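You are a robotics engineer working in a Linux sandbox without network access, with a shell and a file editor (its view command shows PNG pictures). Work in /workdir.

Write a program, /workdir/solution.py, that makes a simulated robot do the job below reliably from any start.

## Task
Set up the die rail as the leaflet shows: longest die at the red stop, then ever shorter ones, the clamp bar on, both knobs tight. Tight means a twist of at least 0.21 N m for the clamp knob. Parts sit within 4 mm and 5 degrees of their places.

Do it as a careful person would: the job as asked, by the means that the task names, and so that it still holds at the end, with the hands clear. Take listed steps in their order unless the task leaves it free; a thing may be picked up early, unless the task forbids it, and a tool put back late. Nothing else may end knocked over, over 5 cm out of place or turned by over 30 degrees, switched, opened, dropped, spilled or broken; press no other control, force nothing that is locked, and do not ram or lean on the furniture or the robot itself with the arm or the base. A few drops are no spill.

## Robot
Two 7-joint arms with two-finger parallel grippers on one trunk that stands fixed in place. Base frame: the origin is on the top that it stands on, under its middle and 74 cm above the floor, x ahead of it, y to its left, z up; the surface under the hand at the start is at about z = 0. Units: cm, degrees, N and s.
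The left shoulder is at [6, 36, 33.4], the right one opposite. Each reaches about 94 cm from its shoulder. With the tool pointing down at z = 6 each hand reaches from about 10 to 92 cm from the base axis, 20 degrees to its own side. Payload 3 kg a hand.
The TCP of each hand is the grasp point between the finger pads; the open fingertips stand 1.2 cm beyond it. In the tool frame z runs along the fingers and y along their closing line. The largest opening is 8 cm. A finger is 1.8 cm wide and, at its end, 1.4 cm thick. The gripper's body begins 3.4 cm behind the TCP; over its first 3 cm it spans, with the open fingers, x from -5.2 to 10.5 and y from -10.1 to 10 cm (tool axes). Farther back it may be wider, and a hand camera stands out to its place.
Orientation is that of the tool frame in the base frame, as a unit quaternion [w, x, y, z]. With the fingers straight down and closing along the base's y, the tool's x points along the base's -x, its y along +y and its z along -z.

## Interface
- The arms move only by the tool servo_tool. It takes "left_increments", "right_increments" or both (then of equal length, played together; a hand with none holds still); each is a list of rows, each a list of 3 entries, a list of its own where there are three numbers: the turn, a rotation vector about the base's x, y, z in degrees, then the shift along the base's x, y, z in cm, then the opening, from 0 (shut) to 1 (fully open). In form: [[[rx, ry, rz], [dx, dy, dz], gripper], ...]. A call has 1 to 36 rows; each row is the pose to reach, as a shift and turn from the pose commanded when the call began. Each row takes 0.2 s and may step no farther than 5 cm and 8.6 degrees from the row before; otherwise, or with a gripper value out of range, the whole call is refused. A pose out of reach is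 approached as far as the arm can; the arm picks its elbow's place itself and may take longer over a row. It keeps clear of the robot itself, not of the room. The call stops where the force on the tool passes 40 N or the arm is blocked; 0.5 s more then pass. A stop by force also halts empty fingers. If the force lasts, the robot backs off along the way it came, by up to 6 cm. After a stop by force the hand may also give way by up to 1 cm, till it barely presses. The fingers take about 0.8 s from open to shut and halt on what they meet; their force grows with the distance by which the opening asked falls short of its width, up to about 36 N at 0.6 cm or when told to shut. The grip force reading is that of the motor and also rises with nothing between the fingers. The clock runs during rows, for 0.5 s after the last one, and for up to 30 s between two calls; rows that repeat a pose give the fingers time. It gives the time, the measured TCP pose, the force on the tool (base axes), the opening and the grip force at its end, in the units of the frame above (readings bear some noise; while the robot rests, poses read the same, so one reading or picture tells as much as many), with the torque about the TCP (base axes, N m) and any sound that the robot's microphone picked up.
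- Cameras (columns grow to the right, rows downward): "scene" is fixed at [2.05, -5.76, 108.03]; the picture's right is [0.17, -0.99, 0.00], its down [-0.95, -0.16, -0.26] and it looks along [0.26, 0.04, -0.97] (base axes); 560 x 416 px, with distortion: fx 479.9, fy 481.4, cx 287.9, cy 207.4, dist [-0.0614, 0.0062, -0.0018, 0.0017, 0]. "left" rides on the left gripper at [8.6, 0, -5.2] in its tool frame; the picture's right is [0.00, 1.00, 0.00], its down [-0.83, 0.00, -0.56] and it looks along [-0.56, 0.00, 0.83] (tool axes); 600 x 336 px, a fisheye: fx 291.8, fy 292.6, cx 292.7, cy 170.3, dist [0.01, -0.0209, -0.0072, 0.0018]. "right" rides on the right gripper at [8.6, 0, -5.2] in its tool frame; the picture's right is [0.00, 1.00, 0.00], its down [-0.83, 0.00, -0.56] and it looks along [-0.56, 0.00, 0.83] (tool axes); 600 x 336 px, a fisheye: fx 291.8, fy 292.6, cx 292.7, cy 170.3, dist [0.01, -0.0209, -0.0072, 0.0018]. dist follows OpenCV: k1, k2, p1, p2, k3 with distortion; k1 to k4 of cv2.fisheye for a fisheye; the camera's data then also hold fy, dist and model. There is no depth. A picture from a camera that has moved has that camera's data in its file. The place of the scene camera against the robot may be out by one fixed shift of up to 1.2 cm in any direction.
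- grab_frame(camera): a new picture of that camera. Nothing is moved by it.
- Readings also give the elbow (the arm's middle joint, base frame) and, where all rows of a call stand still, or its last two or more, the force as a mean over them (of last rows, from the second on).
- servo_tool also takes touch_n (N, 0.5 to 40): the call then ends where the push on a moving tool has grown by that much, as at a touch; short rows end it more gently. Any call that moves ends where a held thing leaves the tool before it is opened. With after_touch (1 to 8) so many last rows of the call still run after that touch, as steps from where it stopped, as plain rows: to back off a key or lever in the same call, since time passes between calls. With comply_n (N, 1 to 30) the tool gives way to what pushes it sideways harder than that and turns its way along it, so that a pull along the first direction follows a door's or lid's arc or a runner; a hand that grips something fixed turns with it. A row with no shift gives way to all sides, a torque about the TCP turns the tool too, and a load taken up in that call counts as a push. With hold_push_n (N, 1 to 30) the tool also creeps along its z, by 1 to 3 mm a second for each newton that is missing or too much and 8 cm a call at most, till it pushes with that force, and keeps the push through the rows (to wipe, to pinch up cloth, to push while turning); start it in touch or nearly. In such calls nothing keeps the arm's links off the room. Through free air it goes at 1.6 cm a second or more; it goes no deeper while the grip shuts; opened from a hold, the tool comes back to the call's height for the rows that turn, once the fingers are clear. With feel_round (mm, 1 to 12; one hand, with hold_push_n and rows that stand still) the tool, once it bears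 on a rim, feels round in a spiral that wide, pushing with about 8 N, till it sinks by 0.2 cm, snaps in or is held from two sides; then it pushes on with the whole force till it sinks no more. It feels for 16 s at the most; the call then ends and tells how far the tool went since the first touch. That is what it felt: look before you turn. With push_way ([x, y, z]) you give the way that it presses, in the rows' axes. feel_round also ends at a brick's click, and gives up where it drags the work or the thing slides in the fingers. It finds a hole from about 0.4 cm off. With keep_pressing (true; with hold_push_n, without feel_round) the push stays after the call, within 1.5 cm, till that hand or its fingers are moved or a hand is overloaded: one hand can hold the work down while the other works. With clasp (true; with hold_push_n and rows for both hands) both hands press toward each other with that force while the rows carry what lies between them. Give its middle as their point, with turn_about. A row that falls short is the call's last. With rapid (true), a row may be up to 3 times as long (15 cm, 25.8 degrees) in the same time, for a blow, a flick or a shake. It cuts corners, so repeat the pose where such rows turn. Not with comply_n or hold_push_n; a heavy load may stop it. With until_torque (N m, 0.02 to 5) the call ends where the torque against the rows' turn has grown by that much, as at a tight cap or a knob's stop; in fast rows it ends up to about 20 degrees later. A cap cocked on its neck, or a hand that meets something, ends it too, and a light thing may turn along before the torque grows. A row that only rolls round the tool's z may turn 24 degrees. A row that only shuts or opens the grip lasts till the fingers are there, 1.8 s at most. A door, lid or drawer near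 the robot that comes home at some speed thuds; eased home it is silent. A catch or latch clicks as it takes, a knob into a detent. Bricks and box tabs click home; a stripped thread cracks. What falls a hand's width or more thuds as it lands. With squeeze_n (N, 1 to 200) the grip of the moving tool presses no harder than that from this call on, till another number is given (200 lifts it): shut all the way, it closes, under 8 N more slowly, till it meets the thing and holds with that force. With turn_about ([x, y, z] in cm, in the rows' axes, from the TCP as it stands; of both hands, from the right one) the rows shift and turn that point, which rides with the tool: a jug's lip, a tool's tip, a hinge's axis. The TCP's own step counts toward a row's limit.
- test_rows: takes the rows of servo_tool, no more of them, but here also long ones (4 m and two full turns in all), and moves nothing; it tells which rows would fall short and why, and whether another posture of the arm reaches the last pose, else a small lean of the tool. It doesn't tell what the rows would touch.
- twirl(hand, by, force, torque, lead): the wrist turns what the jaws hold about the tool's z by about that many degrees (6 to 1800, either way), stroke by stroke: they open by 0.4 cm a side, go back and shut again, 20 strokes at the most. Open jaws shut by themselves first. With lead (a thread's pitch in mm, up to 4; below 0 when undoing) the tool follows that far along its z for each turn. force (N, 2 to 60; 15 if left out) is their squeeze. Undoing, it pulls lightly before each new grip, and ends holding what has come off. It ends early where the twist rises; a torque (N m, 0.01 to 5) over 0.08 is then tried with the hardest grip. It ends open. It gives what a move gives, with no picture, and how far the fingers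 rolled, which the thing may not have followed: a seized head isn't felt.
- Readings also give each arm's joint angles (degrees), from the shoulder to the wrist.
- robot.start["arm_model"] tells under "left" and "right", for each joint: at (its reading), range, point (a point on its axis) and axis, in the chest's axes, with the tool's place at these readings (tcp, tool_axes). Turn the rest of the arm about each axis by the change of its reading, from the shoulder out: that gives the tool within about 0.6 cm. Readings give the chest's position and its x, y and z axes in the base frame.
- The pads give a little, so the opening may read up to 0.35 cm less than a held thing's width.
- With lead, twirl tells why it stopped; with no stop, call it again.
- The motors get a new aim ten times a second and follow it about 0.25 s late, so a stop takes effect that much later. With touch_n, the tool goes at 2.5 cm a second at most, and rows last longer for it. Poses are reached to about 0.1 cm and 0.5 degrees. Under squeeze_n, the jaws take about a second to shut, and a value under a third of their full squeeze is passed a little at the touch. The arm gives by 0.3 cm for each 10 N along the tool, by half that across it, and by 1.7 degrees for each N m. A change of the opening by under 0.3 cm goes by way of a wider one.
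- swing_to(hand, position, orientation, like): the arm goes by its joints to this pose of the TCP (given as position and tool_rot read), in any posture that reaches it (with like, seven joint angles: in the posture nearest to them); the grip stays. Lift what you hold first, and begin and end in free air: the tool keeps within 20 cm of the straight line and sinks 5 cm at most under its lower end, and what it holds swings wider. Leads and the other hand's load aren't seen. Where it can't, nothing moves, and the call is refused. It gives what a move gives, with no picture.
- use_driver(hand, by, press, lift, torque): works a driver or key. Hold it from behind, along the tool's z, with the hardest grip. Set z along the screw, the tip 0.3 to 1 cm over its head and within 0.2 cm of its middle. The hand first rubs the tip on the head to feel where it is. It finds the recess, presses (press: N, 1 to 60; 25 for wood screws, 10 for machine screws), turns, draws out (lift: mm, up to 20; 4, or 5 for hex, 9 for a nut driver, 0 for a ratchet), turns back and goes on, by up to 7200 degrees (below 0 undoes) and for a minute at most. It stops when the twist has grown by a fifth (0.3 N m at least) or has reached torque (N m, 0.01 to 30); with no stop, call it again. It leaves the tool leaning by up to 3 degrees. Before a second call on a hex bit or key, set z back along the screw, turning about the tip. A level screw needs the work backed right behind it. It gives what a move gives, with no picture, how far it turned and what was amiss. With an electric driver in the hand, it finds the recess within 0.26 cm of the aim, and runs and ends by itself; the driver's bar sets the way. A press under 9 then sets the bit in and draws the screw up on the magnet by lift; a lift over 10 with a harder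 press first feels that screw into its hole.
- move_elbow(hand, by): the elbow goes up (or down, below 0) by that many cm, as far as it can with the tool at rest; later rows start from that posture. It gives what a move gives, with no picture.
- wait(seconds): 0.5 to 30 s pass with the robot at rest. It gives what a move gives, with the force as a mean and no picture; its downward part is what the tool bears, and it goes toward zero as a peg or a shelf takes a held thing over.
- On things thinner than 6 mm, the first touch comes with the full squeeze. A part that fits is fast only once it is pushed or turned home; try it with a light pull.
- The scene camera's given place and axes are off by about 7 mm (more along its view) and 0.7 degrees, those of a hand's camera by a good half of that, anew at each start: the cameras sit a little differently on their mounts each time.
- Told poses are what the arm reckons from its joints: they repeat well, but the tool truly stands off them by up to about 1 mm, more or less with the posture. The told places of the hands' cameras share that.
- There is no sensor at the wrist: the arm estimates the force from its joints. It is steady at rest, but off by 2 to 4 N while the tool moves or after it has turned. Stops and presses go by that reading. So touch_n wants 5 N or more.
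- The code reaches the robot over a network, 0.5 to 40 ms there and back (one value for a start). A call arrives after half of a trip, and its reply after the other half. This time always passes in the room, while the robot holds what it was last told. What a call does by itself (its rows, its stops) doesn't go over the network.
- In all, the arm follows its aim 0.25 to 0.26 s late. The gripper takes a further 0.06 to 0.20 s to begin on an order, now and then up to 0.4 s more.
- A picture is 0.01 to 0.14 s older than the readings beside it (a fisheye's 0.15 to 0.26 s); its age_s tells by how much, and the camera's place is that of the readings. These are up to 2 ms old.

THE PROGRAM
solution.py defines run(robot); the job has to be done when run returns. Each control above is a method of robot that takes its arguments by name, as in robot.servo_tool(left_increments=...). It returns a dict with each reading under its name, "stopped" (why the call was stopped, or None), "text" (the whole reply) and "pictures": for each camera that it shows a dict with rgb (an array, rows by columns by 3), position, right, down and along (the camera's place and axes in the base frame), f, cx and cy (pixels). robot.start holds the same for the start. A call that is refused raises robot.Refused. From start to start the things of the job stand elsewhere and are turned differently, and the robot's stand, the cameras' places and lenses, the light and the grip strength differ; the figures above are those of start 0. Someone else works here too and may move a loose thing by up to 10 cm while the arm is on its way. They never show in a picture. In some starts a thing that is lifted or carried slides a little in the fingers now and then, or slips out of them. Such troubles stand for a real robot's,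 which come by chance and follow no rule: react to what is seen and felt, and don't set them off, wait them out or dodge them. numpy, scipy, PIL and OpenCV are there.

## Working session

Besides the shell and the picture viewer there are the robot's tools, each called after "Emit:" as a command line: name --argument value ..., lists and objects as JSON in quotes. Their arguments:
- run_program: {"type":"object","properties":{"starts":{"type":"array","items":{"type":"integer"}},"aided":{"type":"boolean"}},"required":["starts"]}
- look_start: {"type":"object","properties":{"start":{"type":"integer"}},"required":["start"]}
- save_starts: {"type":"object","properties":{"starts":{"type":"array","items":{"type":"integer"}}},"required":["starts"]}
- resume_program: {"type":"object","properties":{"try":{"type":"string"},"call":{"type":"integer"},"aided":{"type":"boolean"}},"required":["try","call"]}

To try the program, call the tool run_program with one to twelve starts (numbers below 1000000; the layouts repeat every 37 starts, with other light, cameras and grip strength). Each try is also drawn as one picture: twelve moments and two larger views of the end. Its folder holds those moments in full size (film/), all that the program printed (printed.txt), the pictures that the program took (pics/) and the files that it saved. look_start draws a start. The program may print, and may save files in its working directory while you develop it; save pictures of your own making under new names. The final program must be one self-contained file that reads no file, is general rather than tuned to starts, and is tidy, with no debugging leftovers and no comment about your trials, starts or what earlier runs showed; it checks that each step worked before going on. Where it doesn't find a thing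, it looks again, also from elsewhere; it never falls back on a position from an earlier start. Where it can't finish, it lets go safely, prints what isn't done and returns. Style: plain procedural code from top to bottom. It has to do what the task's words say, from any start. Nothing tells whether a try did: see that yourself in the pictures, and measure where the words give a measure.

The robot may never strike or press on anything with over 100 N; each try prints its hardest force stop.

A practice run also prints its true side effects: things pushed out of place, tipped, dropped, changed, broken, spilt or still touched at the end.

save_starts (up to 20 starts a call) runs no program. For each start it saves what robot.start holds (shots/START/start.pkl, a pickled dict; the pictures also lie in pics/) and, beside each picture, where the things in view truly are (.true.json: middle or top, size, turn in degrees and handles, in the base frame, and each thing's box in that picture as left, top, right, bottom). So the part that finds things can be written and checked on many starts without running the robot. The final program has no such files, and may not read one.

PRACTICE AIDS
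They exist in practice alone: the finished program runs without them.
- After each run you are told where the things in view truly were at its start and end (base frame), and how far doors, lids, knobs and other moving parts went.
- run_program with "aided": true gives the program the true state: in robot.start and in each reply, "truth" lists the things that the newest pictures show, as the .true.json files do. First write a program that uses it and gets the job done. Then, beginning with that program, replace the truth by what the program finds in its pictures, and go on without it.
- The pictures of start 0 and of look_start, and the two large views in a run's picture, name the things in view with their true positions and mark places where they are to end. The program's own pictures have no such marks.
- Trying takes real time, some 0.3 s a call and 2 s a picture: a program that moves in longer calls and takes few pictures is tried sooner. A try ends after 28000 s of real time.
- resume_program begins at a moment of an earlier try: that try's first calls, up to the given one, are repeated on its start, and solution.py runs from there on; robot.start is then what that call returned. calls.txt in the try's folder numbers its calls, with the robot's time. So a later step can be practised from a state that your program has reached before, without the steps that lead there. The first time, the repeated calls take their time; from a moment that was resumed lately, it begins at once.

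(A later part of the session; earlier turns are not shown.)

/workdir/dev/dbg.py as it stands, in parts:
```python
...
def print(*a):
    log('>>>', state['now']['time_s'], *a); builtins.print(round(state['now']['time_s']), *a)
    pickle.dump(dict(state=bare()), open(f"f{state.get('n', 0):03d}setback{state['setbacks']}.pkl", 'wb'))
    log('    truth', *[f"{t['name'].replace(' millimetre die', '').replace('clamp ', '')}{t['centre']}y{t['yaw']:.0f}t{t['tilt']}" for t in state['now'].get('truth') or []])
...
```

```bash
cd /workdir && grep -h '^seated\|^there' runs/018*/log.txt | python3 -c "
import sys,re,numpy as np,collections
D=collections.defaultdict(list)
for l in sys.stdin:
    v=[np.array(x.split(),float) for x in re.findall(r'\[([^]]*)\]',l)]
    m=float(re.search(r'merit (\S+)',l)[1]); k=l.split()[0]
    if k=='there': k+=' wrong' if len(v)>3 and np.abs(v[3]).max()>0.8 else ' right'
    else: k+=' '+('die' if ' die' in l else l.split()[2]); D[k+' shift'].append(np.linalg.norm(v[0]))
    D[k].append(m)
for k,v in D.items(): print(k,len(v),np.sort(v)[:8].round(2),np.sort(v)[-6:].round(2))
"; grep -v '^   \.' runs/018_start0/log.txt | tail -32 | cut -c1-200; grep -A1 '^>>> 597' runs/018_start2/log.txt
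```

```text
seated die shift 38 [0.03 0.03 0.03 0.03 0.04 0.04 0.04 0.04] [0.12 0.14 0.15 0.17 0.18 0.21]
seated die 38 [0.53 0.56 0.58 0.59 0.59 0.6  0.6  0.61] [0.72 0.72 0.73 0.73 0.75 0.75]
there wrong 5 [-0.06 -0.01  0.   -0.    0.05] [-0.06 -0.01  0.   -0.    0.05]
there right 309 [0.36 0.36 0.37 0.37 0.37 0.37 0.38 0.38] [0.65 0.65 0.65 0.66 0.66 0.67]
seated bar shift 2 [0.06 0.07] [0.06 0.07]
seated bar 2 [0.92 0.94] [0.92 0.94]
seated knob shift 2 [0.03 0.08] [0.03 0.08]
seated knob 2 [0.85 0.87] [0.85 0.87]
hold s129 bar moved [-0.01 -0.03  0.04] [ 0. -0. -0.] merit [0.79] at [31.63  0.    6.63] 0.0 | err [ 0.03  0.   -0.17] 90.0 2
rail s129 rail moved [-0.04 -0.02  0.  ] [0. 0. 0.] merit 0.79 at [ 3.281e+01 -2.000e-02  2.800e+00] 0.1
MISS right [-0.09 -0.02  0.05] [-0.07 -0.02  0.04]
rail s130 rail moved [ 0.01 -0.05  0.  ] [ 0.  0. -0.] merit 0.95 at [32.86 -0.05  2.8 ] 0.1
seated s130 bar moved [ 0.05  0.   -0.03] [ 0.  0. -0.] merit 0.92 at [31.61 -0.05  4.27] 0.1 | err [ 0.01 -0.05 -0.03] 90.0 0
rail s131 rail moved [-0.01  0.02  0.  ] [0. 0. 0.] merit 0.96 at [3.284e+01 2.000e-02 2.800e+00] 0.1
seated s131 bar moved [ 0.06  0.02 -0.02] [ 0.  0. -0.] merit 0.94 at [3.161e+01 3.000e-02 4.280e+00] 0.1 | err [ 0.01  0.03 -0.02] 90.0 0
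PLAN knob right w 3.1 open 5.7 at [ 0. -0.  2.] lean 0 0 costs 1.4 1.5 goal
locate s132 knob moved [ 0.12 -0.06  0.  ] [0. 0. 0.] merit 0.84 at [45.08  7.03  1.2 ] 0.0 | err [ 0.08 -0.07  0.  ] -91.0 0
hold s133 knob moved [0.08 0.02 0.12] [-0.  -0.2 -0. ] merit [0.91 0.91] at [31.56 16.52 12.02] 89.8 | err [ 0.06  0.12 -0.08] -2.0 0
rail s133 rail moved [ 0.04 -0.01  0.  ] [0. 0. 0.] merit 0.96 at [ 3.289e+01 -1.000e-02  2.800e+00] 0.1
hold s134 knob moved [-0.    0.04  0.01] [-0.1 -0.4  0. ] merit [0.9  0.91] at [31.52 16.5   8.3 ] 90.1 | err [ 0.12  0.1  -0.1 ] -2.0 0
rail s134 rail moved [0.05 0.02 0.  ] [0. 0. 0.] merit 0.92 at [3.291e+01 3.000e-02 2.800e+00] 0.1
ABOVE -0.02
PULL 0.0
PLAN knob left w 3.1 open 5.7 at [-0.  0.  2.] lean 0 0 costs 0.9 1.2 goal
locate s135 knob moved [ 0.04 -0.05  0.  ] [0. 0. 0.] merit 0.91 at [ 46.17 -11.93   1.2 ] 0.0 | err [ 0.07 -0.03  0.  ] 72.0 0
hold s136 knob moved [0.08 0.   0.07] [ 0.  -0.6 -0. ] merit [0.9 0.9] at [ 31.55 -16.51  12.19] 60.1 | err [-0.05 -0.01 -0.01] 132.0 0
rail s136 rail moved [-0.    0.05  0.  ] [0. 0. 0.] merit 0.94 at [32.85  0.05  2.8 ] 0.1
hold s137 knob moved [ 0.1  -0.   -0.09] [ 0.  -0.6  0. ] merit [0.84 0.89] at [ 31.48 -16.53   8.34] 60.1 | err [-0.12 -0.03  0.04] 132.0 1
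rail s137 rail moved [-0.    0.04  0.  ] [0. 0. 0.] merit 0.94 at [32.85  0.04  2.8 ] 0.1
ABOVE -0.01
PULL 0.0
locate s138 knob moved [-0.    0.01  0.  ] [0. 0. 0.] merit 0.91 at [ 31.58 -16.49   6.65] 60.1 | err [-0.02  0.01 -0.05] -104.0 0
rail s139 rail moved [-0.07  0.11  0.  ] [ 0.  0. -0.] merit 0.86 at [32.78  0.11  2.8 ] 0.1
seated s139 knob moved [ 0.01 -0.   -0.08] [ 0.  0. -0.] merit 0.85 at [ 31.52 -16.39   5.92] 0.1 | err [-0.08  0.11 -0.08] 117.0 0
locate s140 knob moved [ 0.15 -0.1   0.  ] [ 0.  0. -0.] merit 0.92 at [31.68 16.4   6.65] 90.1 | err [ 0.08 -0.1  -0.05] 112.0 0
rail s141 rail moved [ 0.02 -0.07  0.  ] [ 0.  0. -0.] merit 0.95 at [32.87 -0.07  2.8 ] 0.1
seated s141 knob moved [ 0.02 -0.02 -0.02] [ 0.  0. -0.] merit 0.87 at [31.57 16.41  5.98] 0.1 | err [-0.03 -0.09 -0.02] -13.0 0
>>> 1563.6 The die rail is set up.
    truth seventy[34.0, 9.1, 4.4]y-90t0 fifty[34.0, 3.1, 4.4]y90t0 forty[34.0, -1.4, 4.4]y90t0 thirty[34.0, -4.9, 4.4]y90t0 twenty five[34.0, -7.6, 4.4]y-90t0 twenty[34.0, -9.9, 4.4]y-90t0 fifteen[34.
real 1894 cpu 115 robot 1563.6
>>> 597.8 Trying again: not all dies are to be seen.
    truth seventy[34.0, 9.1, 4.4]y-90t0 fifty[34.0, 3.1, 4.4]y-90t0 forty[34.0, -1.4, 4.4]y90t0 thirty[36.7, -35.6, 3.5]y152t102 twenty five[28.5, -22.8, 2.6]y-166t0 twenty[44.8, 42.7, 2.6]y-55t0 fifteen[24.7, -35.0, 2.6]y44t0 bar[23.2, -4.7, 0.5]y-91t0 knob[46.1, 2.7, 1.2]y-138t0 knob[41.7, -15.9, 1.2]y-124t0 die holder[32.5, 38.0, 1.1]y-82t0
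```

```bash
cd /workdir; ls; wc -l src/*.py dev/*.py; cat build.sh; cat dev/ed.sh; cat src/p0_head.py src/p1_arm.py
```

```text
__pycache__
build.sh
dev
pics
runs
shots
solution.py
src
src_v1
start0
   148 src/p0_head.py
    92 src/p1_arm.py
   235 src/p2_plan.py
   330 src/p3_see.py
   303 src/p4_find.py
   174 src/p5_look.py
   177 src/p6_choose.py
   160 src/p7_carry.py
   295 src/p8_job.py
    23 dev/b1.py
    34 dev/b2.py
    55 dev/b3.py
    16 dev/common.py
    63 dev/dbg.py
    28 dev/e3.py
     8 dev/e4.py
    27 dev/e5.py
    52 dev/e6.py
     4 dev/ed.py
    42 dev/kin.py
    35 dev/lib0.py
    95 dev/lib1.py
   110 dev/meas.py
    30 dev/meas2.py
    16 dev/meas3.py
    14 dev/mont.py
    12 dev/res.py
    13 dev/t1.py
     9 dev/t10.py
    27 dev/t11.py
    14 dev/t12.py
    12 dev/t13.py
    27 dev/t14.py
    25 dev/t15.py
    16 dev/t16.py
    19 dev/t17.py
     8 dev/t2.py
    10 dev/t3.py
    35 dev/t4.py
    66 dev/t5.py
    14 dev/t6.py
    13 dev/t7.py
    17 dev/t8.py
    11 dev/t9.py
    17 dev/tab.py
    32 dev/vis0.py
  2963 total
#!/bin/bash
cd /workdir; cat src/p[0-9]*.py dev/dbg.py $@ > solution.py; python3 -m py_compile solution.py
#!/bin/bash
# usage: ed.sh < edits.py
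(echo "import sys; sys.path.insert(0,'/workdir/dev'); from ed import *"; cat) | python3 -
"""Set up the die rail: seven dies from the red stop on, the clamp bar, two tight knobs.

Lengths are in cm and angles in degrees. A pose is a 4 x 4 matrix in the base frame.
"""
import itertools

import cv2
import numpy as np
from numpy.linalg import inv, norm
from scipy.ndimage import gaussian_filter1d, map_coordinates
from scipy.spatial import cKDTree
from scipy.spatial.transform import Rotation


class Setback(Exception):
    """A step did not work out; it is tried again from a new look."""


# What is known of the robot and the table; run() fills it in.
state = {}
HANDS = ("left", "right")
OTHER = {"left": "right", "right": "left"}


# ---------------------------------------------------------------- poses

def frame(rotation=None, position=(0, 0, 0)):
    pose = np.eye(4)
    if rotation is not None:
        pose[:3, :3] = rotation
    pose[:3, 3] = position
    return pose


def shift(x=0.0, y=0.0, z=0.0):
    return frame(position=(x, y, z))


def spin(axis, angle):
    """Rotation matrices about the axis 0, 1 or 2, for one angle or many."""
    angle = np.radians(angle)
    i, j = (axis + 1) % 3, (axis + 2) % 3
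    rotation = np.zeros(np.shape(angle) + (3, 3))
    rotation[..., axis, axis] = 1
    rotation[..., i, i] = rotation[..., j, j] = np.cos(angle)
    rotation[..., j, i] = np.sin(angle)
    rotation[..., i, j] = -np.sin(angle)
    return rotation


def turn(axis, angle):
    return frame(spin("xyz".index(axis), angle))


def nudge(six):
    """The pose made of a shift and a rotation vector."""
    return frame(Rotation.from_rotvec(six[3:], degrees=True).as_matrix(), six[:3])


def rotation_vector(rotation):
    return Rotation.from_matrix(rotation[:3, :3]).as_rotvec(degrees=True)


def carry(pose, points):
    return np.asarray(points, float) @ pose[:3, :3].T + pose[:3, 3]


def heading(vector):
    return np.degrees(np.arctan2(vector[1], vector[0]))


def wrap(angle, period=360):
    return (angle + period / 2) % period - period / 2


DOWN = turn("y", 180)


# ---------------------------------------------------------------- shapes, as boxes (low corner, high corner)

DIE_LENGTHS = (7.0, 5.0, 4.0, 3.0, 2.5, 2.0, 1.5)
DIE_HEIGHT, DIE_BODY, DIE_SHOULDERS, TANG_HEIGHT = 5.2, 1.6, 3.0, 1.2
RAIL_TOP, STOP_Y, STOP_TOP, RIB_TOP = 3.0, 12.66, 4.36, 3.8
STUD_X, STUD_Y, STUD_TOP = -2.4, 16.5, 5.6
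SEAT_Z = RAIL_TOP - TANG_HEIGHT
BAR_WIDTH, BAR_THICKNESS = 3.0, 1.0
KNOB_HEIGHT, KNOB_WIDTH, KNOB_CAP, KNOB_BOSS = 2.4, 3.1, 0.9, 0.85
LEAFLET_LEAN = 30
CORNERS = np.array(list(itertools.product((0, 1), repeat=3)), bool)

# The rail's y runs along the slot towards the red stop. A die's x runs along its length, from
# the middle of its foot. The leaflet's y runs along the lower edge of its sheet.
BOXES = {
    "rail": [((-4.45, -19, 0), (-0.65, 19, RAIL_TOP)), ((0.65, -19, 0), (2.24, 19, RAIL_TOP)),
             ((-0.65, STOP_Y, RAIL_TOP), (2.04, 14.3, STOP_TOP)),
             ((-0.65, -14.3, RAIL_TOP), (2.04, -STOP_Y, STOP_TOP)),
             ((-3.82, -18, RAIL_TOP), (-3.24, 18, RIB_TOP)), ((-4.45, -19, 0), (2.24, 19, 1.6)),
             ((-2.75, 16.15, RAIL_TOP), (-2.05, 16.85, STUD_TOP)),
             ((-2.75, -16.85, RAIL_TOP), (-2.05, -16.15, STUD_TOP))],
    "holder": [((-2.5, -11.5, 0), (-0.7, 11.5, 2.2)), ((0.7, -11.5, 0), (2.5, 11.5, 2.2)),
               ((-2.5, -11.5, 0), (2.5, 11.5, 0.8))],
    "bar": [((-1.5, -18, 0), (1.5, 18, BAR_THICKNESS))],
    "knob": [((-x * radius, -y * radius, low), (x * radius, y * radius, high))
             for radius, low, high in ((1.58, 1.15, KNOB_HEIGHT), (KNOB_BOSS, 0, 1.15))
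             for x, y in ((0.7, 0.7), (0.92, 0.38), (0.38, 0.92))],
    "leaflet": [((0, -21, 0), (0.4, 21, 30.6))],
}


def boxes(thing):
    if thing["kind"] != "die":
        return np.array(BOXES[thing["kind"]], float)
    half = thing["length"] / 2
    return np.array([((-half, -0.64, 0), (half, 0.64, TANG_HEIGHT + 0.1)),
                     ((-half, -1.5, TANG_HEIGHT), (half, 1.5, 2.0)),
                     ((-half, -0.8, 1.9), (half, 0.8, DIE_HEIGHT))])


def box_corners(thing):
    parts = boxes(thing)
    return np.where(CORNERS, parts[:, 1:], parts[:, :1])


def centre(thing):
    parts = boxes(thing)
    return carry(thing["pose"], (parts[:, 0].min(0) + parts[:, 1].max(0)) / 2)


def lowest(thing):
    return carry(thing["pose"], box_corners(thing))[..., 2].min()


def upright(thing):
    return thing["pose"][2, 2] > 0.9


def name(thing):
    return f"{thing['length'] * 10:.0f} mm die" if thing["kind"] == "die" else thing["kind"]


def box_surface(box_list, spacing):
    """Points spread over the faces of boxes."""
    points = []
    for low, high in box_list:
        axes = [np.linspace(a, b, int(np.ceil((b - a) / spacing)) + 1) for a, b in zip(low, high)]
        grid = np.stack(np.meshgrid(*axes), -1).reshape(-1, 3)
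        points.append(grid[(np.isclose(grid, low) | np.isclose(grid, high)).any(1)])
    return np.concatenate(points)


# ---------------------------------------------------------------- the arms' kinematics and outline

SHOULDER = {"left": np.array([6, 36, 33.4]), "right": np.array([6, -36, 33.4])}
JOINT_SIGN = {"left": np.array([-1, 1, -1, -1, -1, -1, -1]), "right": np.array([1, 1, 1, -1, 1, -1, 1])}
JOINT_ZERO = np.array([0, 0, 0, 0, 0, 180, 0])
JOINT_LOW = np.array([-164, -99, -164, 6, -164, -33, -209.0])
JOINT_HIGH = np.array([164, 99, 164, 174, 164, 179, 119.0])
LINK_TWIST = [spin(0, angle) for angle in (0, -90, 90, 90, -90, 90, 90)]
LINK_OFFSET = np.array([[0, 0, 0], [0, 0, 0], [0, -31.6, 0], [8.25, 0, 0], [-8.25, 38.4, 0],
                        [0, 0, 0], [8.8, 0, 0]])
TOOL_LENGTH = 20.7
PARKED = np.array([-15, -28, 0, 105, 0, 100, -15.0])

# Balls that cover an arm: link (7 is the tool), middle, radius.
BALLS = np.array([
    (0, 0, 0, -29, 7.8), (0, 0, 0, -23, 6.6), (0, 0, 0, -17, 6), (0, 0, 0, -11, 6.2),
    (0, 0, 3, -5, 6), (0, 0, -3, -5, 6), (0, 0, 7.3, 0, 5.8), (0, 0, -7.3, 0, 5.8),
    (1, 0, -7, 3, 6), (1, 0, -7, -3, 6), (1, 0, -13, 0, 6), (1, 0, -19, 0, 5.8),
    (2, 0, 0, -9, 6), (2, 3, 0, -4, 6), (3, 0, 0, 6, 5.5), (3, 0, 0, -6, 5.5),
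    (3, -4, 4, 0, 6), (3, -8.25, 10, 0, 5.7), (4, 0, 0, -22, 5.5), (4, 0, 4, -17, 4.5),
    (4, 0, 8, -12, 3.2), (4, 0, 9, -6.5, 3.2), (4, 0, 8, 0, 4.8), (4, 0, 3, 0, 5),
    (5, 0, 0, 0, 5.2), (5, 4.5, 0, 0, 5.2), (5, 8.8, 3.8, 0, 4.7), (5, 8.8, -1.5, 0, 4.7),
    (7, 0, 0, -14.2, 4.7), (7, 0, 6.8, -12.3, 2.6), (7, 0, -6.8, -12.3, 2.6),
    (7, 0, 7.6, -5.6, 3), (7, 0, -7.6, -5.6, 3), (7, 0, 7.6, -8.6, 3), (7, 0, -7.6, -8.6, 3),
    (7, 0, 2.6, -6.6, 3.6), (7, 0, -2.6, -6.6, 3.6), (7, 9, 0, -6.5, 2.3), (7, -4, 0, -6.1, 2.5),
    (7, 0, 3.5, -1, 2.6), (7, 0, -3.5, -1, 2.6)])
BALL_LINK, BALL_RADIUS = BALLS[:, 0].astype(int), BALLS[:, 4]
ARM_BALLS = np.arange(8, 31)
LOWER_BALLS, WRIST_BALLS = np.arange(12), np.arange(20, len(BALLS))
HAND_BODY = np.concatenate([
    box_surface([((-2, -10.1, -10.5), (2, 10.1, -3.3)), ((-5.2, -1.7, -7.8), (-2, 1.7, -4.4))], 1.4),
    carry(shift(9, 0, -6.5) @ turn("y", -34), box_surface([((-1.4, -1.6, -1.1), (1.4, 1.6, 1.1))], 1.2)),
    np.linspace((3, 0, -9.2), (8, 0, -7.2), 5)])
FINGER_BOXES = [((-0.9, 0, -0.6), (0.9, 1.4, 1.2)), ((-1, 0.8, -1.5), (1, 2, -0.6)),
                ((-1.05, 1.1, -3.3), (1.05, 2.6, -1.5))]
FINGER = box_surface(FINGER_BOXES, 0.65)


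def link_frames(hand, joints):
    """Places and rotations of the seven links and the tool, for one posture or many."""
    angles = np.asarray(joints) * JOINT_SIGN[hand] + JOINT_ZERO
    rotation = np.broadcast_to(np.eye(3), angles.shape[:-1] + (3, 3))
    place, places, rotations = SHOULDER[hand], [], []
    for i in range(7):
        place = place + rotation @ LINK_OFFSET[i]
        rotation = rotation @ LINK_TWIST[i] @ spin(2, angles[..., i])
        places.append(place)
        rotations.append(rotation)
    places.append(place + rotation[..., 2] * TOOL_LENGTH)
    rotations.append(rotation @ spin(2, 180))
    return np.stack(places, -2), np.stack(rotations, -3)


def tool_pose(hand, joints):
    places, rotations = link_frames(hand, joints)
    return frame(rotations[-1], places[-1])


def postures(hand, pose):
    """All postures that reach a pose, in steps of the last joint."""
    last = np.arange(JOINT_LOW[6] + 1, JOINT_HIGH[6], 3.0) * JOINT_SIGN[hand][6]
    wrist_axes = pose[:3, :3] @ spin(2, 180 - last) @ LINK_TWIST[6].T
    wrist = pose[:3, 3] - TOOL_LENGTH * pose[:3, 2] - LINK_OFFSET[6, 0] * wrist_axes[:, :, 0]
    back = np.einsum("nji,nj->ni", wrist_axes, SHOULDER[hand] - wrist)
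    upper, fore = LINK_OFFSET[2] - LINK_OFFSET[3], LINK_OFFSET[4]
    with np.errstate(invalid="ignore"):
        bend = np.arccos((upper @ upper + fore @ fore - (back ** 2).sum(1)) / (2 * norm(upper) * norm(fore)))
        fourth = np.degrees(bend) + heading(upper) - heading(fore)
        span = spin(2, -fourth) @ upper - fore
        roll = np.degrees(np.arcsin(back[:, 2] / span[:, 0]))
    found = []
    for fifth in (roll, 180 - roll):
        sixth = heading((span[:, 0] * np.cos(np.radians(fifth)), span[:, 1])) - heading(back.T)
        chain = (LINK_TWIST[3] @ spin(2, fourth) @ LINK_TWIST[4] @ spin(2, fifth)
                 @ LINK_TWIST[5] @ spin(2, sixth))
        axes = wrist_axes @ np.swapaxes(chain, 1, 2)
        for side in (1, -1):
            first = heading(side * axes[:, :2, 2].T)
            second = side * np.degrees(np.arccos(np.clip(axes[:, 2, 2], -1, 1)))
            third = heading((-side * axes[:, 2, 0], side * axes[:, 2, 1]))
            found.append(np.stack([first, second, third, fourth, fifth, sixth, last], 1))
    middle = (JOINT_LOW + JOINT_HIGH) / 2
    joints = wrap((np.concatenate(found) - JOINT_ZERO) * JOINT_SIGN[hand] - middle) + middle
    return joints[((joints > JOINT_LOW + 2) & (joints < JOINT_HIGH - 2)).all(1)]


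def ball_places(hand, joints):
    places, rotations = link_frames(hand, joints)
    middles = BALLS[:, 1:4] * np.where((BALL_LINK == 4)[:, None] & (hand == "left"), (1, -1, 1), 1)
    return places[..., BALL_LINK, :] + np.einsum("...nij,nj->...ni", rotations[..., BALL_LINK, :, :], middles)
```

```bash
cd /workdir; cat src/p2_plan.py
```

```text
# ---------------------------------------------------------------- clearances and ways

# The robot's middle post and the feet of its arms.
ROBOT_BOXES = np.array([((-8, -5.3, 0), (5.2, 5.3, 14.5)), ((-14, -4, 0), (0, 4, 70)),
                        ((-10, 26.5, 0), (7, 45.5, 2)), ((-10, -45.5, 0), (7, -26.5, 2))], float)


def obstacles(things, stand=ROBOT_BOXES):
    """The boxes of things and of the robot's stand, as arrays of axes, middles and half sizes."""
    parts = [(np.eye(4), box) for box in stand]
    for thing in things:
        pose = thing["pose"]
        if thing["kind"] == "leaflet":
            parts.append((pose @ turn("y", -LEAFLET_LEAN), np.array(((12, -21, 0), (20, 21, 20)))))
        parts += [(pose, box) for box in boxes(thing)]
    return (np.reshape([pose[:3, :3] for pose, _ in parts], (-1, 3, 3)),
            np.reshape([carry(pose, box.mean(0)) for pose, box in parts], (-1, 3)),
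            np.reshape([(box[1] - box[0]) / 2 for _, box in parts], (-1, 3)))


def all_but(*left_out):
    return [thing for thing in state["things"] if not any(thing is other for other in left_out)]


def things_of(kind, fitted=False):
    return [thing for thing in state["things"] if thing["kind"] == kind and thing.get("fitted", False) == fitted]


def box_gaps(points, solid):
    """Distance from each point to each box; below zero inside it."""
    axes, middles, halves = solid
    local = (points.reshape(-1, 3) @ np.hstack(axes)).reshape(-1, len(axes), 3)
    outside = np.abs(local - np.einsum("ni,nij->nj", middles, axes)) - halves
    gaps = np.sqrt((np.maximum(outside, 0) ** 2).sum(2)) + np.minimum(outside.max(2), 0)
    return gaps.reshape(points.shape[:-1] + (len(axes),))


def cloud_gap(points, solid, cap=4.0):
    """Least distance from some points to the boxes, up to a cap."""
    axes, middles, halves = solid
    reach = np.einsum("nij,nj->ni", np.abs(axes), halves) + cap
    near = ((middles + reach > points.min(0)) & (middles - reach < points.max(0))).all(1)
    if not near.any():
        return cap
    return min(cap, box_gaps(points, (axes[near], middles[near], halves[near])).min())


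def finger_points(opening):
    one = FINGER + (0, opening / 2, 0)
    return np.concatenate([one, one * (1, -1, 1)])


def hand_gap(pose, opening, solid):
    """Clearance of a hand; the fingers, whose place is known best, count as 0.3 cm slimmer."""
    body, fingers = carry(pose, HAND_BODY), carry(pose, finger_points(opening))
    return min(cloud_gap(body, solid), body[:, 2].min(),
               cloud_gap(fingers, solid) + 0.3, fingers[:, 2].min() + 0.5)


def arm_gap(hand, joints, solid, other_joints, balls=ARM_BALLS):
    """Clearance of an arm from the table, the boxes, itself and the other arm, for each posture."""
    places = ball_places(hand, joints)
    some = places[:, balls]
    room = (np.minimum(box_gaps(some, solid).min(2), some[..., 2]) - BALL_RADIUS[balls]).min(1)
    own = norm(places[:, WRIST_BALLS, None] - places[:, None, LOWER_BALLS], axis=3)
    own = (own - BALL_RADIUS[WRIST_BALLS, None] - BALL_RADIUS[LOWER_BALLS]).min((1, 2))
    others = ball_places(OTHER[hand], other_joints)
    squares = (places ** 2).sum(2)[..., None] + (others ** 2).sum(1) - 2 * places @ others.T
    apart = (np.sqrt(np.maximum(squares, 0)) - BALL_RADIUS[:, None] - BALL_RADIUS).min((1, 2))
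    return np.minimum(room, np.minimum(own, apart) - 0.5)


def awkwardness(joints):
    """How far postures are from a relaxed one, with room at every joint."""
    room = np.minimum(joints - JOINT_LOW, JOINT_HIGH - joints)
    tight = np.clip((25, 20, 25, 14, 25, 20, 20) - room, 0, None) / (25, 20, 25, 14, 25, 20, 20)
    stretched = np.clip(50 - joints[..., 3], 0, None) / 15
    return (6 * (tight ** 2).sum(-1) + stretched ** 2 + (joints[..., 2] / 90) ** 2
            + (joints[..., 4] / 90) ** 2 + 0.3 * (joints[..., 0] / 90) ** 2)


def best_posture(hand, poses, solid, other_joints=PARKED, start=None):
    """The best posture for the first pose from which the others follow smoothly, and its cost."""
    firsts = latest = postures(hand, poses[0])
    if start is not None:
        firsts = latest = firsts[np.abs(firsts - start).max(1) < 12]
    stages = [latest]
    for pose in poses[1:]:
        options = postures(hand, pose)
        if not len(options) or not len(latest):
            return None, np.inf
        steps = norm(latest[:, None] - options, axis=2)
        smooth = steps.min(1) < 45
        latest = options[steps.argmin(1)[smooth]]
        stages = [stage[smooth] for stage in stages] + [latest]
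    if not len(latest):
        return None, np.inf
    stages = np.array(stages)
    costs = awkwardness(stages).max(0)
    order = np.argsort(costs)
    order = np.union1d(order[:16:2], order[::max(1, len(order) // 16)])
    gaps = arm_gap(hand, stages[:, order].reshape(-1, 7), solid, other_joints).reshape(len(poses), -1).min(0)
    costs = np.where(gaps > 1, costs[order] + np.clip(4 - gaps, 0, None) ** 2 / 3, np.inf)
    if not np.isfinite(costs.min()):
        return None, np.inf
    return stages[0, order[costs.argmin()]], costs.min()


def way_gaps(hand, joints, solid):
    """Clearance of the whole arm and of what it holds, for each posture."""
    gaps = arm_gap(hand, joints, solid, joints_of(OTHER[hand]), np.arange(8, len(BALLS)))
    held = state["held"][hand]
    if held:
        places, rotations = link_frames(hand, joints)
        points = carry(held["in_hand"], box_surface(boxes(held), 3))
        points = points @ np.swapaxes(rotations[:, -1], 1, 2) + places[:, -1:]
        gaps = np.minimum(gaps, np.minimum(box_gaps(points, solid).min(2), points[..., 2]).min(1))
    return gaps


def find_way(hand, start, goal):
    """Postures that lead to the goal by straight, clear steps of the joints."""
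    solid = obstacles(all_but(*state["held"].values()))
    ends = np.array([start, goal])
    end_gaps = way_gaps(hand, ends, solid)

    def clear(a, b):
        line = np.linspace(a, b, int(np.abs(b - a).max() / 3) + 2)
        from_ends = np.abs(line[:, None] - ends).max(2)
        needed = np.minimum(3, (np.minimum(end_gaps, 3) - 0.4 + from_ends / 25).min(1))
        return (way_gaps(hand, line, solid) > needed).all()

    def raised(joints):
        found = [joints]
        for height in (6, 14):
            options = postures(hand, shift(z=height) @ tool_pose(hand, joints))
            if len(options):
                found.append(options[norm(options - joints, axis=1).argmin()])
        return [option for option in found if option is joints or clear(joints, option)]

    if clear(start, goal):
        return [goal]
    firsts, lasts = raised(start), raised(goal)
    middle = (start + goal) / 2
    detours = [None] + [(1 - share) * middle + share * PARKED for share in (0.3, 0.6, 1)]
    detours += list(np.clip(middle + state["random"].normal(0, 1, (150, 7)) * np.linspace(15, 70, 150)[:, None],
                            JOINT_LOW + 15, JOINT_HIGH - 15))
    for detour in detours:
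        for first, last in itertools.product(firsts, lasts) if detour is None else [(firsts[-1], lasts[-1])]:
            stops = [first] + ([] if detour is None else [detour]) + [last]
            if all(clear(a, b) for a, b in zip(stops, stops[1:])):
                way = stops + [goal]
                return [b for a, b in zip([start] + way, way) if np.abs(b - a).max() > 0.5]
    raise Setback(f"no clear way for the {hand} arm")


# ---------------------------------------------------------------- moving

def joints_of(hand):
    return np.array(state["now"][hand + "_joint angles"])


def pose_of(hand):
    w, x, y, z = state["now"][hand + "_tool_rot"]
    return frame(Rotation.from_quat((x, y, z, w)).as_matrix(), state["now"][hand + "_position"])


def opening_of(hand):
    return state["now"][hand + "_gripper_width"]


def order(control, **arguments):
    """Call a control of the robot and keep its readings; returns why it stopped, if it did."""
    robot = state["robot"]
    try:
        state["now"] = {**state["now"], **getattr(robot, control)(**arguments)}
    except robot.Refused as refusal:
        raise Setback(f"{control} was refused: {refusal}") from None
    return state["now"]["stopped"]


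def rows_to(hand, target, count):
    here = pose_of(hand)
    rotation, offset = rotation_vector(target @ inv(here)), target[:3, 3] - here[:3, 3]
    return [[(rotation * i / count).tolist(), (offset * i / count).tolist(), state["grip"][hand] / 8]
            for i in range(1, count + 1)]


def glide(targets, step=2.5, **options):
    """Move hands in straight lines to their targets, a step per row; returns why it stopped."""
    count = 1
    for hand, target in targets.items():
        here = pose_of(hand)
        count = max(count, norm(target[:3, 3] - here[:3, 3]) / step, norm(rotation_vector(target @ inv(here))) / 6)
    count = min(34, int(np.ceil(count)))
    rows = {hand + "_increments": rows_to(hand, target, count) for hand, target in targets.items()}
    return order("servo_tool", **{name: each + each[-1:] for name, each in rows.items()}, **options)


def feel(targets, step, force):
    """Glide up to a touch; returns whether there was one. Joint friction can feign it, so it must repeat."""
    for _ in range(5):
        before = {hand: pose_of(hand)[:3, 3] for hand in targets}
        if not glide(targets, step, touch_n=force):
            return False
        if max(norm(pose_of(hand)[:3, 3] - before[hand]) for hand in targets) < 0.1:
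            break
    return True


def set_grip(openings, **options):
    """Set the fingers of hands to openings in cm; 0 grips."""
    state["grip"].update(openings)
    rows = {hand + "_increments": [[[0, 0, 0], [0, 0, 0], opening / 8]] * 2 for hand, opening in openings.items()}
    order("servo_tool", **rows, **options)


def swing(hand, goal):
    """Take an arm through free air to a posture."""
    if np.abs(joints_of(hand) - goal).max() < 1:
        return
    for joints in find_way(hand, joints_of(hand), goal):
        pose = tool_pose(hand, joints)
        x, y, z, w = Rotation.from_matrix(pose[:3, :3]).as_quat().tolist()
        stopped = order("swing_to", hand=hand, position=pose[:3, 3].tolist(), orientation=[w, x, y, z],
                        like=joints.tolist())
        if stopped:
            raise Setback(f"the {hand} arm was stopped on its way: {stopped}")


def park(hand):
    if np.abs(joints_of(hand) - PARKED).max() > 12:
        swing(hand, PARKED)
```

```bash
cd /workdir; cat src/p3_see.py
```

```text
# ---------------------------------------------------------------- pictures

CAMERA = shift(8.6, 0, -5.2) @ turn("y", -34)


def camera_pose(view):
    return view["told"] @ nudge(state["mount"][view["hand"]])


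def project(view, points, camera=None):
    """Pixels of points in a fisheye picture."""
    camera = camera_pose(view) if camera is None else camera
    local = (np.asarray(points) - camera[:3, 3]) @ camera[:3, :3]
    radius = np.hypot(local[..., 0], local[..., 1]) + 1e-12
    angle = np.arctan2(radius, local[..., 2])
    bent = angle * np.polyval(view["lens"], np.minimum(angle ** 2, 1.6))
    return local[..., :2] * (bent / radius)[..., None] * view["focal"] + view["middle"]


def pixel_rays(view):
    """The direction of each pixel in the base frame, and its angle from the camera's axis."""
    rows, columns = view["rgb"].shape[:2]
    flat = (np.stack(np.meshgrid(np.arange(columns), np.arange(rows)), -1) - view["middle"]) / view["focal"]
    bent = norm(flat, axis=2) + 1e-9
    table = np.linspace(0, 1.4, 200)
    angle = np.interp(bent, table * np.polyval(view["lens"], table ** 2), table)
    rays = np.dstack([flat * (np.sin(angle) / bent)[..., None], np.cos(angle)])
    return rays @ camera_pose(view)[:3, :3].T, angle


def pieces(box_list, longest=4.0):
    """Corners of boxes, cut so short that a fisheye hardly bends them."""
    cut = []
    for low, high in np.asarray(box_list, float):
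        axes = [np.linspace(a, b, max(1, round((b - a) / longest - 0.3)) + 1) for a, b in zip(low, high)]
        for spans in itertools.product(*[list(zip(axis, axis[1:])) for axis in axes]):
            cut.append(np.where(CORNERS, np.array(spans)[:, 1], np.array(spans)[:, 0]))
    return np.array(cut)


def paint(mask, pixels):
    for part in np.round(pixels * 16).astype(np.int32):
        cv2.fillConvexPoly(mask, cv2.convexHull(part), 1, shift=4)
    return mask


def grown(mask, pixels):
    disc = cv2.getStructuringElement(cv2.MORPH_ELLIPSE, (2 * abs(pixels) + 1,) * 2)
    return (cv2.dilate if pixels > 0 else cv2.erode)(mask.astype(np.uint8), disc) > 0


def outline(view, corners):
    """The pixels that convex pieces cover."""
    camera = camera_pose(view)
    ahead = ((corners - camera[:3, 3]) @ camera[:3, 2] > 0).all(1)
    return paint(np.zeros(view["rgb"].shape[:2], np.uint8), project(view, corners[ahead])) > 0


def silhouette(view, things):
    mask = np.zeros(view["rgb"].shape[:2], bool)
    for thing in things:
        mask |= outline(view, carry(thing["pose"], pieces(boxes(thing))))
    return mask


def read_picture(hand, picture):
    """A picture with its camera and, per pixel, what its colour says and whether the robot is in the way."""
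    axes = np.array([picture["right"], picture["down"], picture["along"]]).T
    view = {"hand": hand, "rgb": picture["rgb"].astype(np.float32), "tool": pose_of(hand),
            "told": frame(Rotation.from_matrix(axes).as_matrix(), picture["position"]),
            "focal": np.array([picture["f"], picture["fy"]]), "middle": np.array([picture["cx"], picture["cy"]]),
            "lens": np.append(np.asarray(picture["dist"])[::-1], 1)}
    rays, angle = pixel_rays(view)
    eye = camera_pose(view)[:3, 3]
    hidden = outline(view, pieces(ROBOT_BOXES, 8))
    for arm, balls in ((hand, LOWER_BALLS), (OTHER[hand], np.arange(len(BALLS)))):
        for middle, radius in zip(ball_places(arm, joints_of(arm))[balls] - eye, BALL_RADIUS[balls] + 0.6):
            hidden |= rays @ middle > np.sqrt(max(middle @ middle - radius ** 2, 1))
    finger = pieces(FINGER_BOXES) + (0, opening_of(hand) / 2, 0)
    own = np.concatenate([finger, finger * (1, -1, 1), pieces([((-2, -10, -4.5), (2, 10, -3.3))], 2)])
    own = outline(view, carry(view["tool"], own))
    view["open"] = ~hidden & ~grown(own, 4 if state["rail"] else 14) & (angle < 1.0)

    red, green, blue = np.moveaxis(cv2.GaussianBlur(view["rgb"], (0, 0), 0.7), 2, 0)
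    blueness = (blue - red) / (blue + red + 6)
    usable = view["open"] & (rays[..., 2] < -0.2) & (red + green + blue > 60)
    level = np.percentile(blueness[usable], 80) if usable.sum() > 500 else 0.2
    table = usable & (np.abs(blueness - level) < 0.06)
    if table.any():
        level = np.median(blueness[table])
    light = red + green + blue
    view["solid"] = np.clip((level - blueness - 0.05) / 0.06, 0, 1)
    view["light"] = light / (np.median(light[table]) if table.any() else 250)
    plain = (view["open"] * (1 - view["solid"])).astype(np.float32)
    around = cv2.blur(plain * light, (61, 61)) / (cv2.blur(plain, (61, 61)) + 1e-3)
    view["bare"] = plain * np.clip((light / (around + 1) - 0.75) / 0.2, 0, 1)
    tones = cv2.GaussianBlur(np.log(view["rgb"] + 25), (0, 0), 0.7) @ ((0.33, -0.8), (0.33, 0), (0.33, 0.8))
    down, right = np.gradient(tones, axis=(0, 1))
    power = (right ** 2 + down ** 2).sum(2) + 0.025 ** 2
    view["grain"] = ((right ** 2 - down ** 2).sum(2) / power, 2 * (right * down).sum(2) / power)
    view["red"] = np.clip(((red - green) / (red + green + 12) - 0.2) / 0.15, 0, 1)
    view["yellow"] = np.clip(((green - blue) / (green + blue + 12) - 0.14) / 0.1, 0, 1)
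    return view


def take_view(hand):
    order("wait", seconds=0.5)
    order("grab_frame", camera=hand)
    return read_picture(hand, state["now"]["pictures"][hand])


def sample(view, image, points):
    """Values of an image at the pixels of points; not a number where they are not seen."""
    pixels = np.round(project(view, points)).astype(int)
    rows, columns = np.clip(pixels[..., 1], 0, len(image) - 1), np.clip(pixels[..., 0], 0, image.shape[1] - 1)
    seen = (rows == pixels[..., 1]) & (columns == pixels[..., 0]) & view["open"][rows, columns]
    return np.where(seen, image[rows, columns], np.nan)


# ---------------------------------------------------------------- fitting edges

DIE_PROFILE = [(0.55, 0), (0.64, 0.25), (0.64, 1.2), (1.5, 1.2), (1.5, 2), (0.8, 2), (0.8, 5.2), (0.5, 5.2)]


def ring(radius, z, count, x=0.0, y=0.0):
    points = np.array([(x + radius * np.cos(a), y + radius * np.sin(a), z)
                       for a in np.linspace(0, 2 * np.pi, count + 1)])
    return list(zip(points, points[1:]))


def box_edges(box):
    corners = np.where(CORNERS, box[1], box[0])
    return [(corners[i], corners[j]) for i, j in itertools.combinations(range(8), 2) if i ^ j in (1, 2, 4)]


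def edges(thing):
    """The sharp edges of a thing in its own frame, as pairs of ends."""
    kind, parts = thing["kind"], boxes(thing)
    if kind == "die":
        half = thing["length"] / 2
        profile = DIE_PROFILE + [(0, 4.72)] + [(-y, z) for y, z in DIE_PROFILE[::-1]]
        lines = [((-half, y, z), (half, y, z)) for y, z in profile if z != 0.25]
        lines += [((x, *a), (x, *b)) for a, b in zip(profile, profile[1:] + profile[:1]) for x in (-half, half)]
    elif kind == "rail":
        lines = [line for box in parts[2:5] for line in box_edges(box)]
        lines += [line for line in box_edges(((-4.45, -19, 0), (2.24, 19, RAIL_TOP))) if line[1][2] > 0]
        lines += [((x, -12.5, RAIL_TOP), (x, 12.5, RAIL_TOP)) for x in (-0.65, 0.65)]
    elif kind == "bar":
        lines = box_edges(parts[0]) + ring(0.45, 1, 10, y=STUD_Y) + ring(0.45, 1, 10, y=-STUD_Y)
    elif kind == "knob":
        lines = ring(KNOB_CAP, KNOB_HEIGHT + 0.02, 36) + ring(KNOB_BOSS, 0.06, 36)
    else:
        lines = [line for box in parts[:2] for line in box_edges(box) if line[1][2] > 0]
    return np.array(lines, float)


def sight_boxes(thing):
    """Boxes that lie within a thing, to tell what it hides."""
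    parts = boxes(thing)
    if thing["kind"] == "die":
        half = thing["length"] / 2
        parts[0, :, 1], parts[2, 1, 2] = (-0.55, 0.55), 4.72
        walls = [((-half, y - 0.15, 4), (half, y + 0.15, DIE_HEIGHT)) for y in (-0.65, 0.65)]
        parts = np.concatenate([parts, walls, [((-half, -0.64, 0.25), (half, 0.64, 1.3))]])
    return parts


def hidden_by(thing, points, eye, margin):
    """Which points lie behind a thing, seen from the eye."""
    back = inv(thing["pose"])
    points, eye = carry(back, points), carry(back, eye)
    hidden = np.zeros(len(points), bool)
    towards = eye - points + 1e-9
    for low, high in sight_boxes(thing):
        first, second = (low - margin - points) / towards, (high + margin - points) / towards
        enter, leave = np.minimum(first, second).max(1), np.maximum(first, second).min(1)
        hidden |= (enter < leave) & (leave > 0) & (enter < 1)
    return hidden


def edge_points(thing, index, share):
    lines = edges(thing)[index]
    return lines[:, 0] + share[:, None] * (lines[:, 1] - lines[:, 0])


def visible_edges(view, thing, others, farthest):
    """Points on the edges of a thing that a picture shows: the edge, the share along it, pixel and direction."""
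    lines = edges(thing)
    eye = camera_pose(view)[:3, 3]
    spacing = np.clip(norm(thing["pose"][:3, 3] - eye) / 100, 0.1, 0.4)
    counts = np.maximum(1, norm(lines[:, 1] - lines[:, 0], axis=1) / spacing).astype(int)
    index = np.repeat(np.arange(len(lines)), counts)
    share = np.concatenate([(np.arange(count) + 0.5) / count for count in counts])
    points = carry(thing["pose"], edge_points(thing, index, share))
    along = (lines[index, 1] - lines[index, 0]) @ thing["pose"][:3, :3].T
    pixels = project(view, points)
    tangent = project(view, points + 0.01 * along / norm(along, axis=1)[:, None]) - pixels
    keep = ~hidden_by(thing, points, eye, -0.02) & (norm(points - eye, axis=1) < farthest)
    keep &= ~np.isnan(sample(view, view["solid"], points)) & (norm(tangent, axis=1) > 0.02)
    for other in others:
        keep &= ~hidden_by(other, points, eye, 0.1)
    tangent /= norm(tangent, axis=1)[:, None]
    kept = np.flatnonzero(keep)
    pairs = kept[cKDTree(pixels[kept]).query_pairs(2.5, output_type="ndarray")]
    crowded = (index[pairs[:, 0]] != index[pairs[:, 1]]) & (np.abs((tangent[pairs].prod(1)).sum(1)) > 0.95)
    keep[pairs[crowded & (norm(np.diff(points[pairs], axis=1)[:, 0], axis=1) > 1.3 * spacing)]] = False
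    return index[keep], share[keep], pixels[keep], tangent[keep]


def agreement(views, thing, others):
    """How well the pictures show the edges of a thing: 1 if they have them all, about 0 by chance."""
    found = [np.zeros(0)]
    for view in views:
        _, _, pixels, tangent = visible_edges(view, thing, others, 60)
        straight, slanting = (map_coordinates(image, pixels[:, ::-1].T, order=1) for image in view["grain"])
        found.append(straight * (tangent[:, 1] ** 2 - tangent[:, 0] ** 2) - 2 * slanting * tangent.prod(1))
    found = np.concatenate(found)
    return found.sum() / max(len(found), 40)


def best_offset(view, trials, offsets, others):
    """Of some trial things, each at many offsets: the one whose edges lie best on those of a picture.

    Earlier trials and smaller offsets are slightly preferred.
    """
    grain = np.dstack([cv2.GaussianBlur(image * view["open"], (0, 0), 1.2) for image in view["grain"]])
    best = (-np.inf, trials[0])
    for rank, thing in enumerate(trials):
        index, share, _, tangent = (part[::2] for part in visible_edges(view, thing, others, 60))
        pixels = project(view, carry(thing["pose"], edge_points(thing, index, share)) + offsets[:, None])
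        columns, rows = np.moveaxis(np.clip(np.round(pixels).astype(int), 0, np.array(grain.shape[1::-1]) - 1), 2, 0)
        wanted = np.stack([tangent[:, 1] ** 2 - tangent[:, 0] ** 2, -2 * tangent.prod(1)], 1)
        scores = (grain[rows, columns] * wanted).sum((1, 2)) / max(len(index), 20)
        scores -= 0.005 * rank + 0.02 * norm(offsets, axis=1)
        if scores.max() > best[0]:
            best = (scores.max(), {**thing, "pose": shift(*offsets[scores.argmax()]) @ thing["pose"]})
    return best[1]


def lattice(*axes):
    return np.array(list(itertools.product(*axes)), float)


def match_edges(view, thing, others, search, farthest):
    """For points on the visible edges of a thing: where the picture shows the edge, and its normal."""
    index, share, pixels, tangent = visible_edges(view, thing, others, farthest)
    normal = tangent[:, ::-1] * (1, -1)
    steps = np.arange(-search - 1.5, search + 1.6, 0.5)
    spots = pixels[:, None, None] + steps[:, None, None] * normal[:, None, None]
    spots = spots + np.array([-1, 0, 1])[:, None] * tangent[:, None, None]
    rgb = np.stack([map_coordinates(view["rgb"][..., i], spots[..., ::-1].reshape(-1, 2).T, order=1, mode="nearest")
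                    .reshape(spots.shape[:3]).mean(2) for i in range(3)], -1)
    slope = 2 * gaussian_filter1d(rgb @ ((0.5, -1.2), (0.5, 0), (0.5, 1.2)), 1.3, axis=1, order=1)
    strength = norm(slope, axis=2)
    peak = (strength > np.roll(strength, 1, 1)) & (strength >= np.roll(strength, -1, 1)) & (strength > 3.5)
    merit = np.where(peak & (np.abs(steps) <= search), np.sqrt(strength) * np.exp(-(steps / search) ** 2), 0)
    best = np.clip(merit.argmax(1), 1, len(steps) - 2)
    before, top, after = (strength[np.arange(len(best)), best + i] for i in (-1, 0, 1))
    offset = steps[best] + 0.25 * (before - after) / (before - 2 * top + after - 1e-9)
    found = merit.max(1, initial=0) > 0
    return index[found], share[found], (pixels + offset[:, None] * normal)[found], normal[found], len(found)


def solve(misses, start, spread, scale):
    """Robust least squares with a prior; misses() gives pixel errors for the values."""
    values = start.copy()
    errors = misses(values)
    slopes = np.stack([(misses(values + 1e-3 * unit) - errors) / 1e-3 for unit in np.eye(len(values))], 1)
    for _ in range(5):
        now = errors + slopes @ (values - start)
        weights = 1 / (1 + (now / scale) ** 2)
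        normal = slopes.T @ (weights[:, None] * slopes) + np.diag(2 / spread ** 2)
        values = values - np.linalg.solve(normal, slopes.T @ (weights * now) + 2 * values / spread ** 2)
    return values


def fit_edges(views, thing, moved, spread, searches=(6, 4, 3, 2, 2), others=(), farthest=60):
    """Fit moved(thing, values) to the pictures; returns it and the share of its edges that were met."""
    if not views:
        return thing, 0
    spread = np.array(spread, float)
    values = np.zeros(len(spread))
    for search in searches:
        matches = [(view, match_edges(view, moved(thing, values), others, search, farthest)) for view in views]

        def misses(values):
            trial = moved(thing, values)
            return np.concatenate([
                ((project(view, carry(trial["pose"], edge_points(trial, index, share))) - pixels) * normal).sum(1)
                for view, (index, share, pixels, normal, _) in matches])

        values = solve(misses, values, spread, max(0.7, search / 3))
    wanted = sum(match[4] for _, match in matches)
    return moved(thing, values), (np.abs(misses(values)) < 1).sum() / max(wanted, 30)


def slid(thing, values):
    """A thing moved on the table by x, y and a turn; a fourth value lengthens a die."""
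    middle = centre(thing)
    pose = shift(*(middle + (*values[:2], 0))) @ turn("z", values[2]) @ shift(*-middle) @ thing["pose"]
    if len(values) < 4:
        return {**thing, "pose": pose}
    rise = abs(pose[2, 0]) * values[3] / 2
    return {**thing, "pose": shift(z=rise) @ pose, "length": thing["length"] + values[3]}


def calibrate(views, rail, others):
    """Fit the rail and how each camera sits on its hand to pictures from many sides."""
    spread = np.array([3, 3, 5] + 2 * ([0.15] * 3 + [0.15] * 3))
    values = np.concatenate([np.zeros(3), state["mount"]["left"], state["mount"]["right"]])

    def adopt(values):
        state["mount"] = {"left": values[3:9], "right": values[9:]}
        return slid(rail, values[:3])

    for search in (7, 6, 5, 4, 3, 2, 2):
        matches = [(view, match_edges(view, adopt(values), others, search, 55)) for view in views]
        matches = [(view, edge_points(rail, index, share), pixels, normal)
                   for view, (index, share, pixels, normal, _) in matches]

        def misses(values):
            pose = adopt(values)["pose"]
            return np.concatenate([((project(view, carry(pose, points)) - pixels) * normal).sum(1)
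                                   for view, points, pixels, normal in matches])

        values = solve(misses, values, spread, max(0.8, search / 3))
    error = np.median(np.abs(misses(values)))
    return adopt(values), error
```

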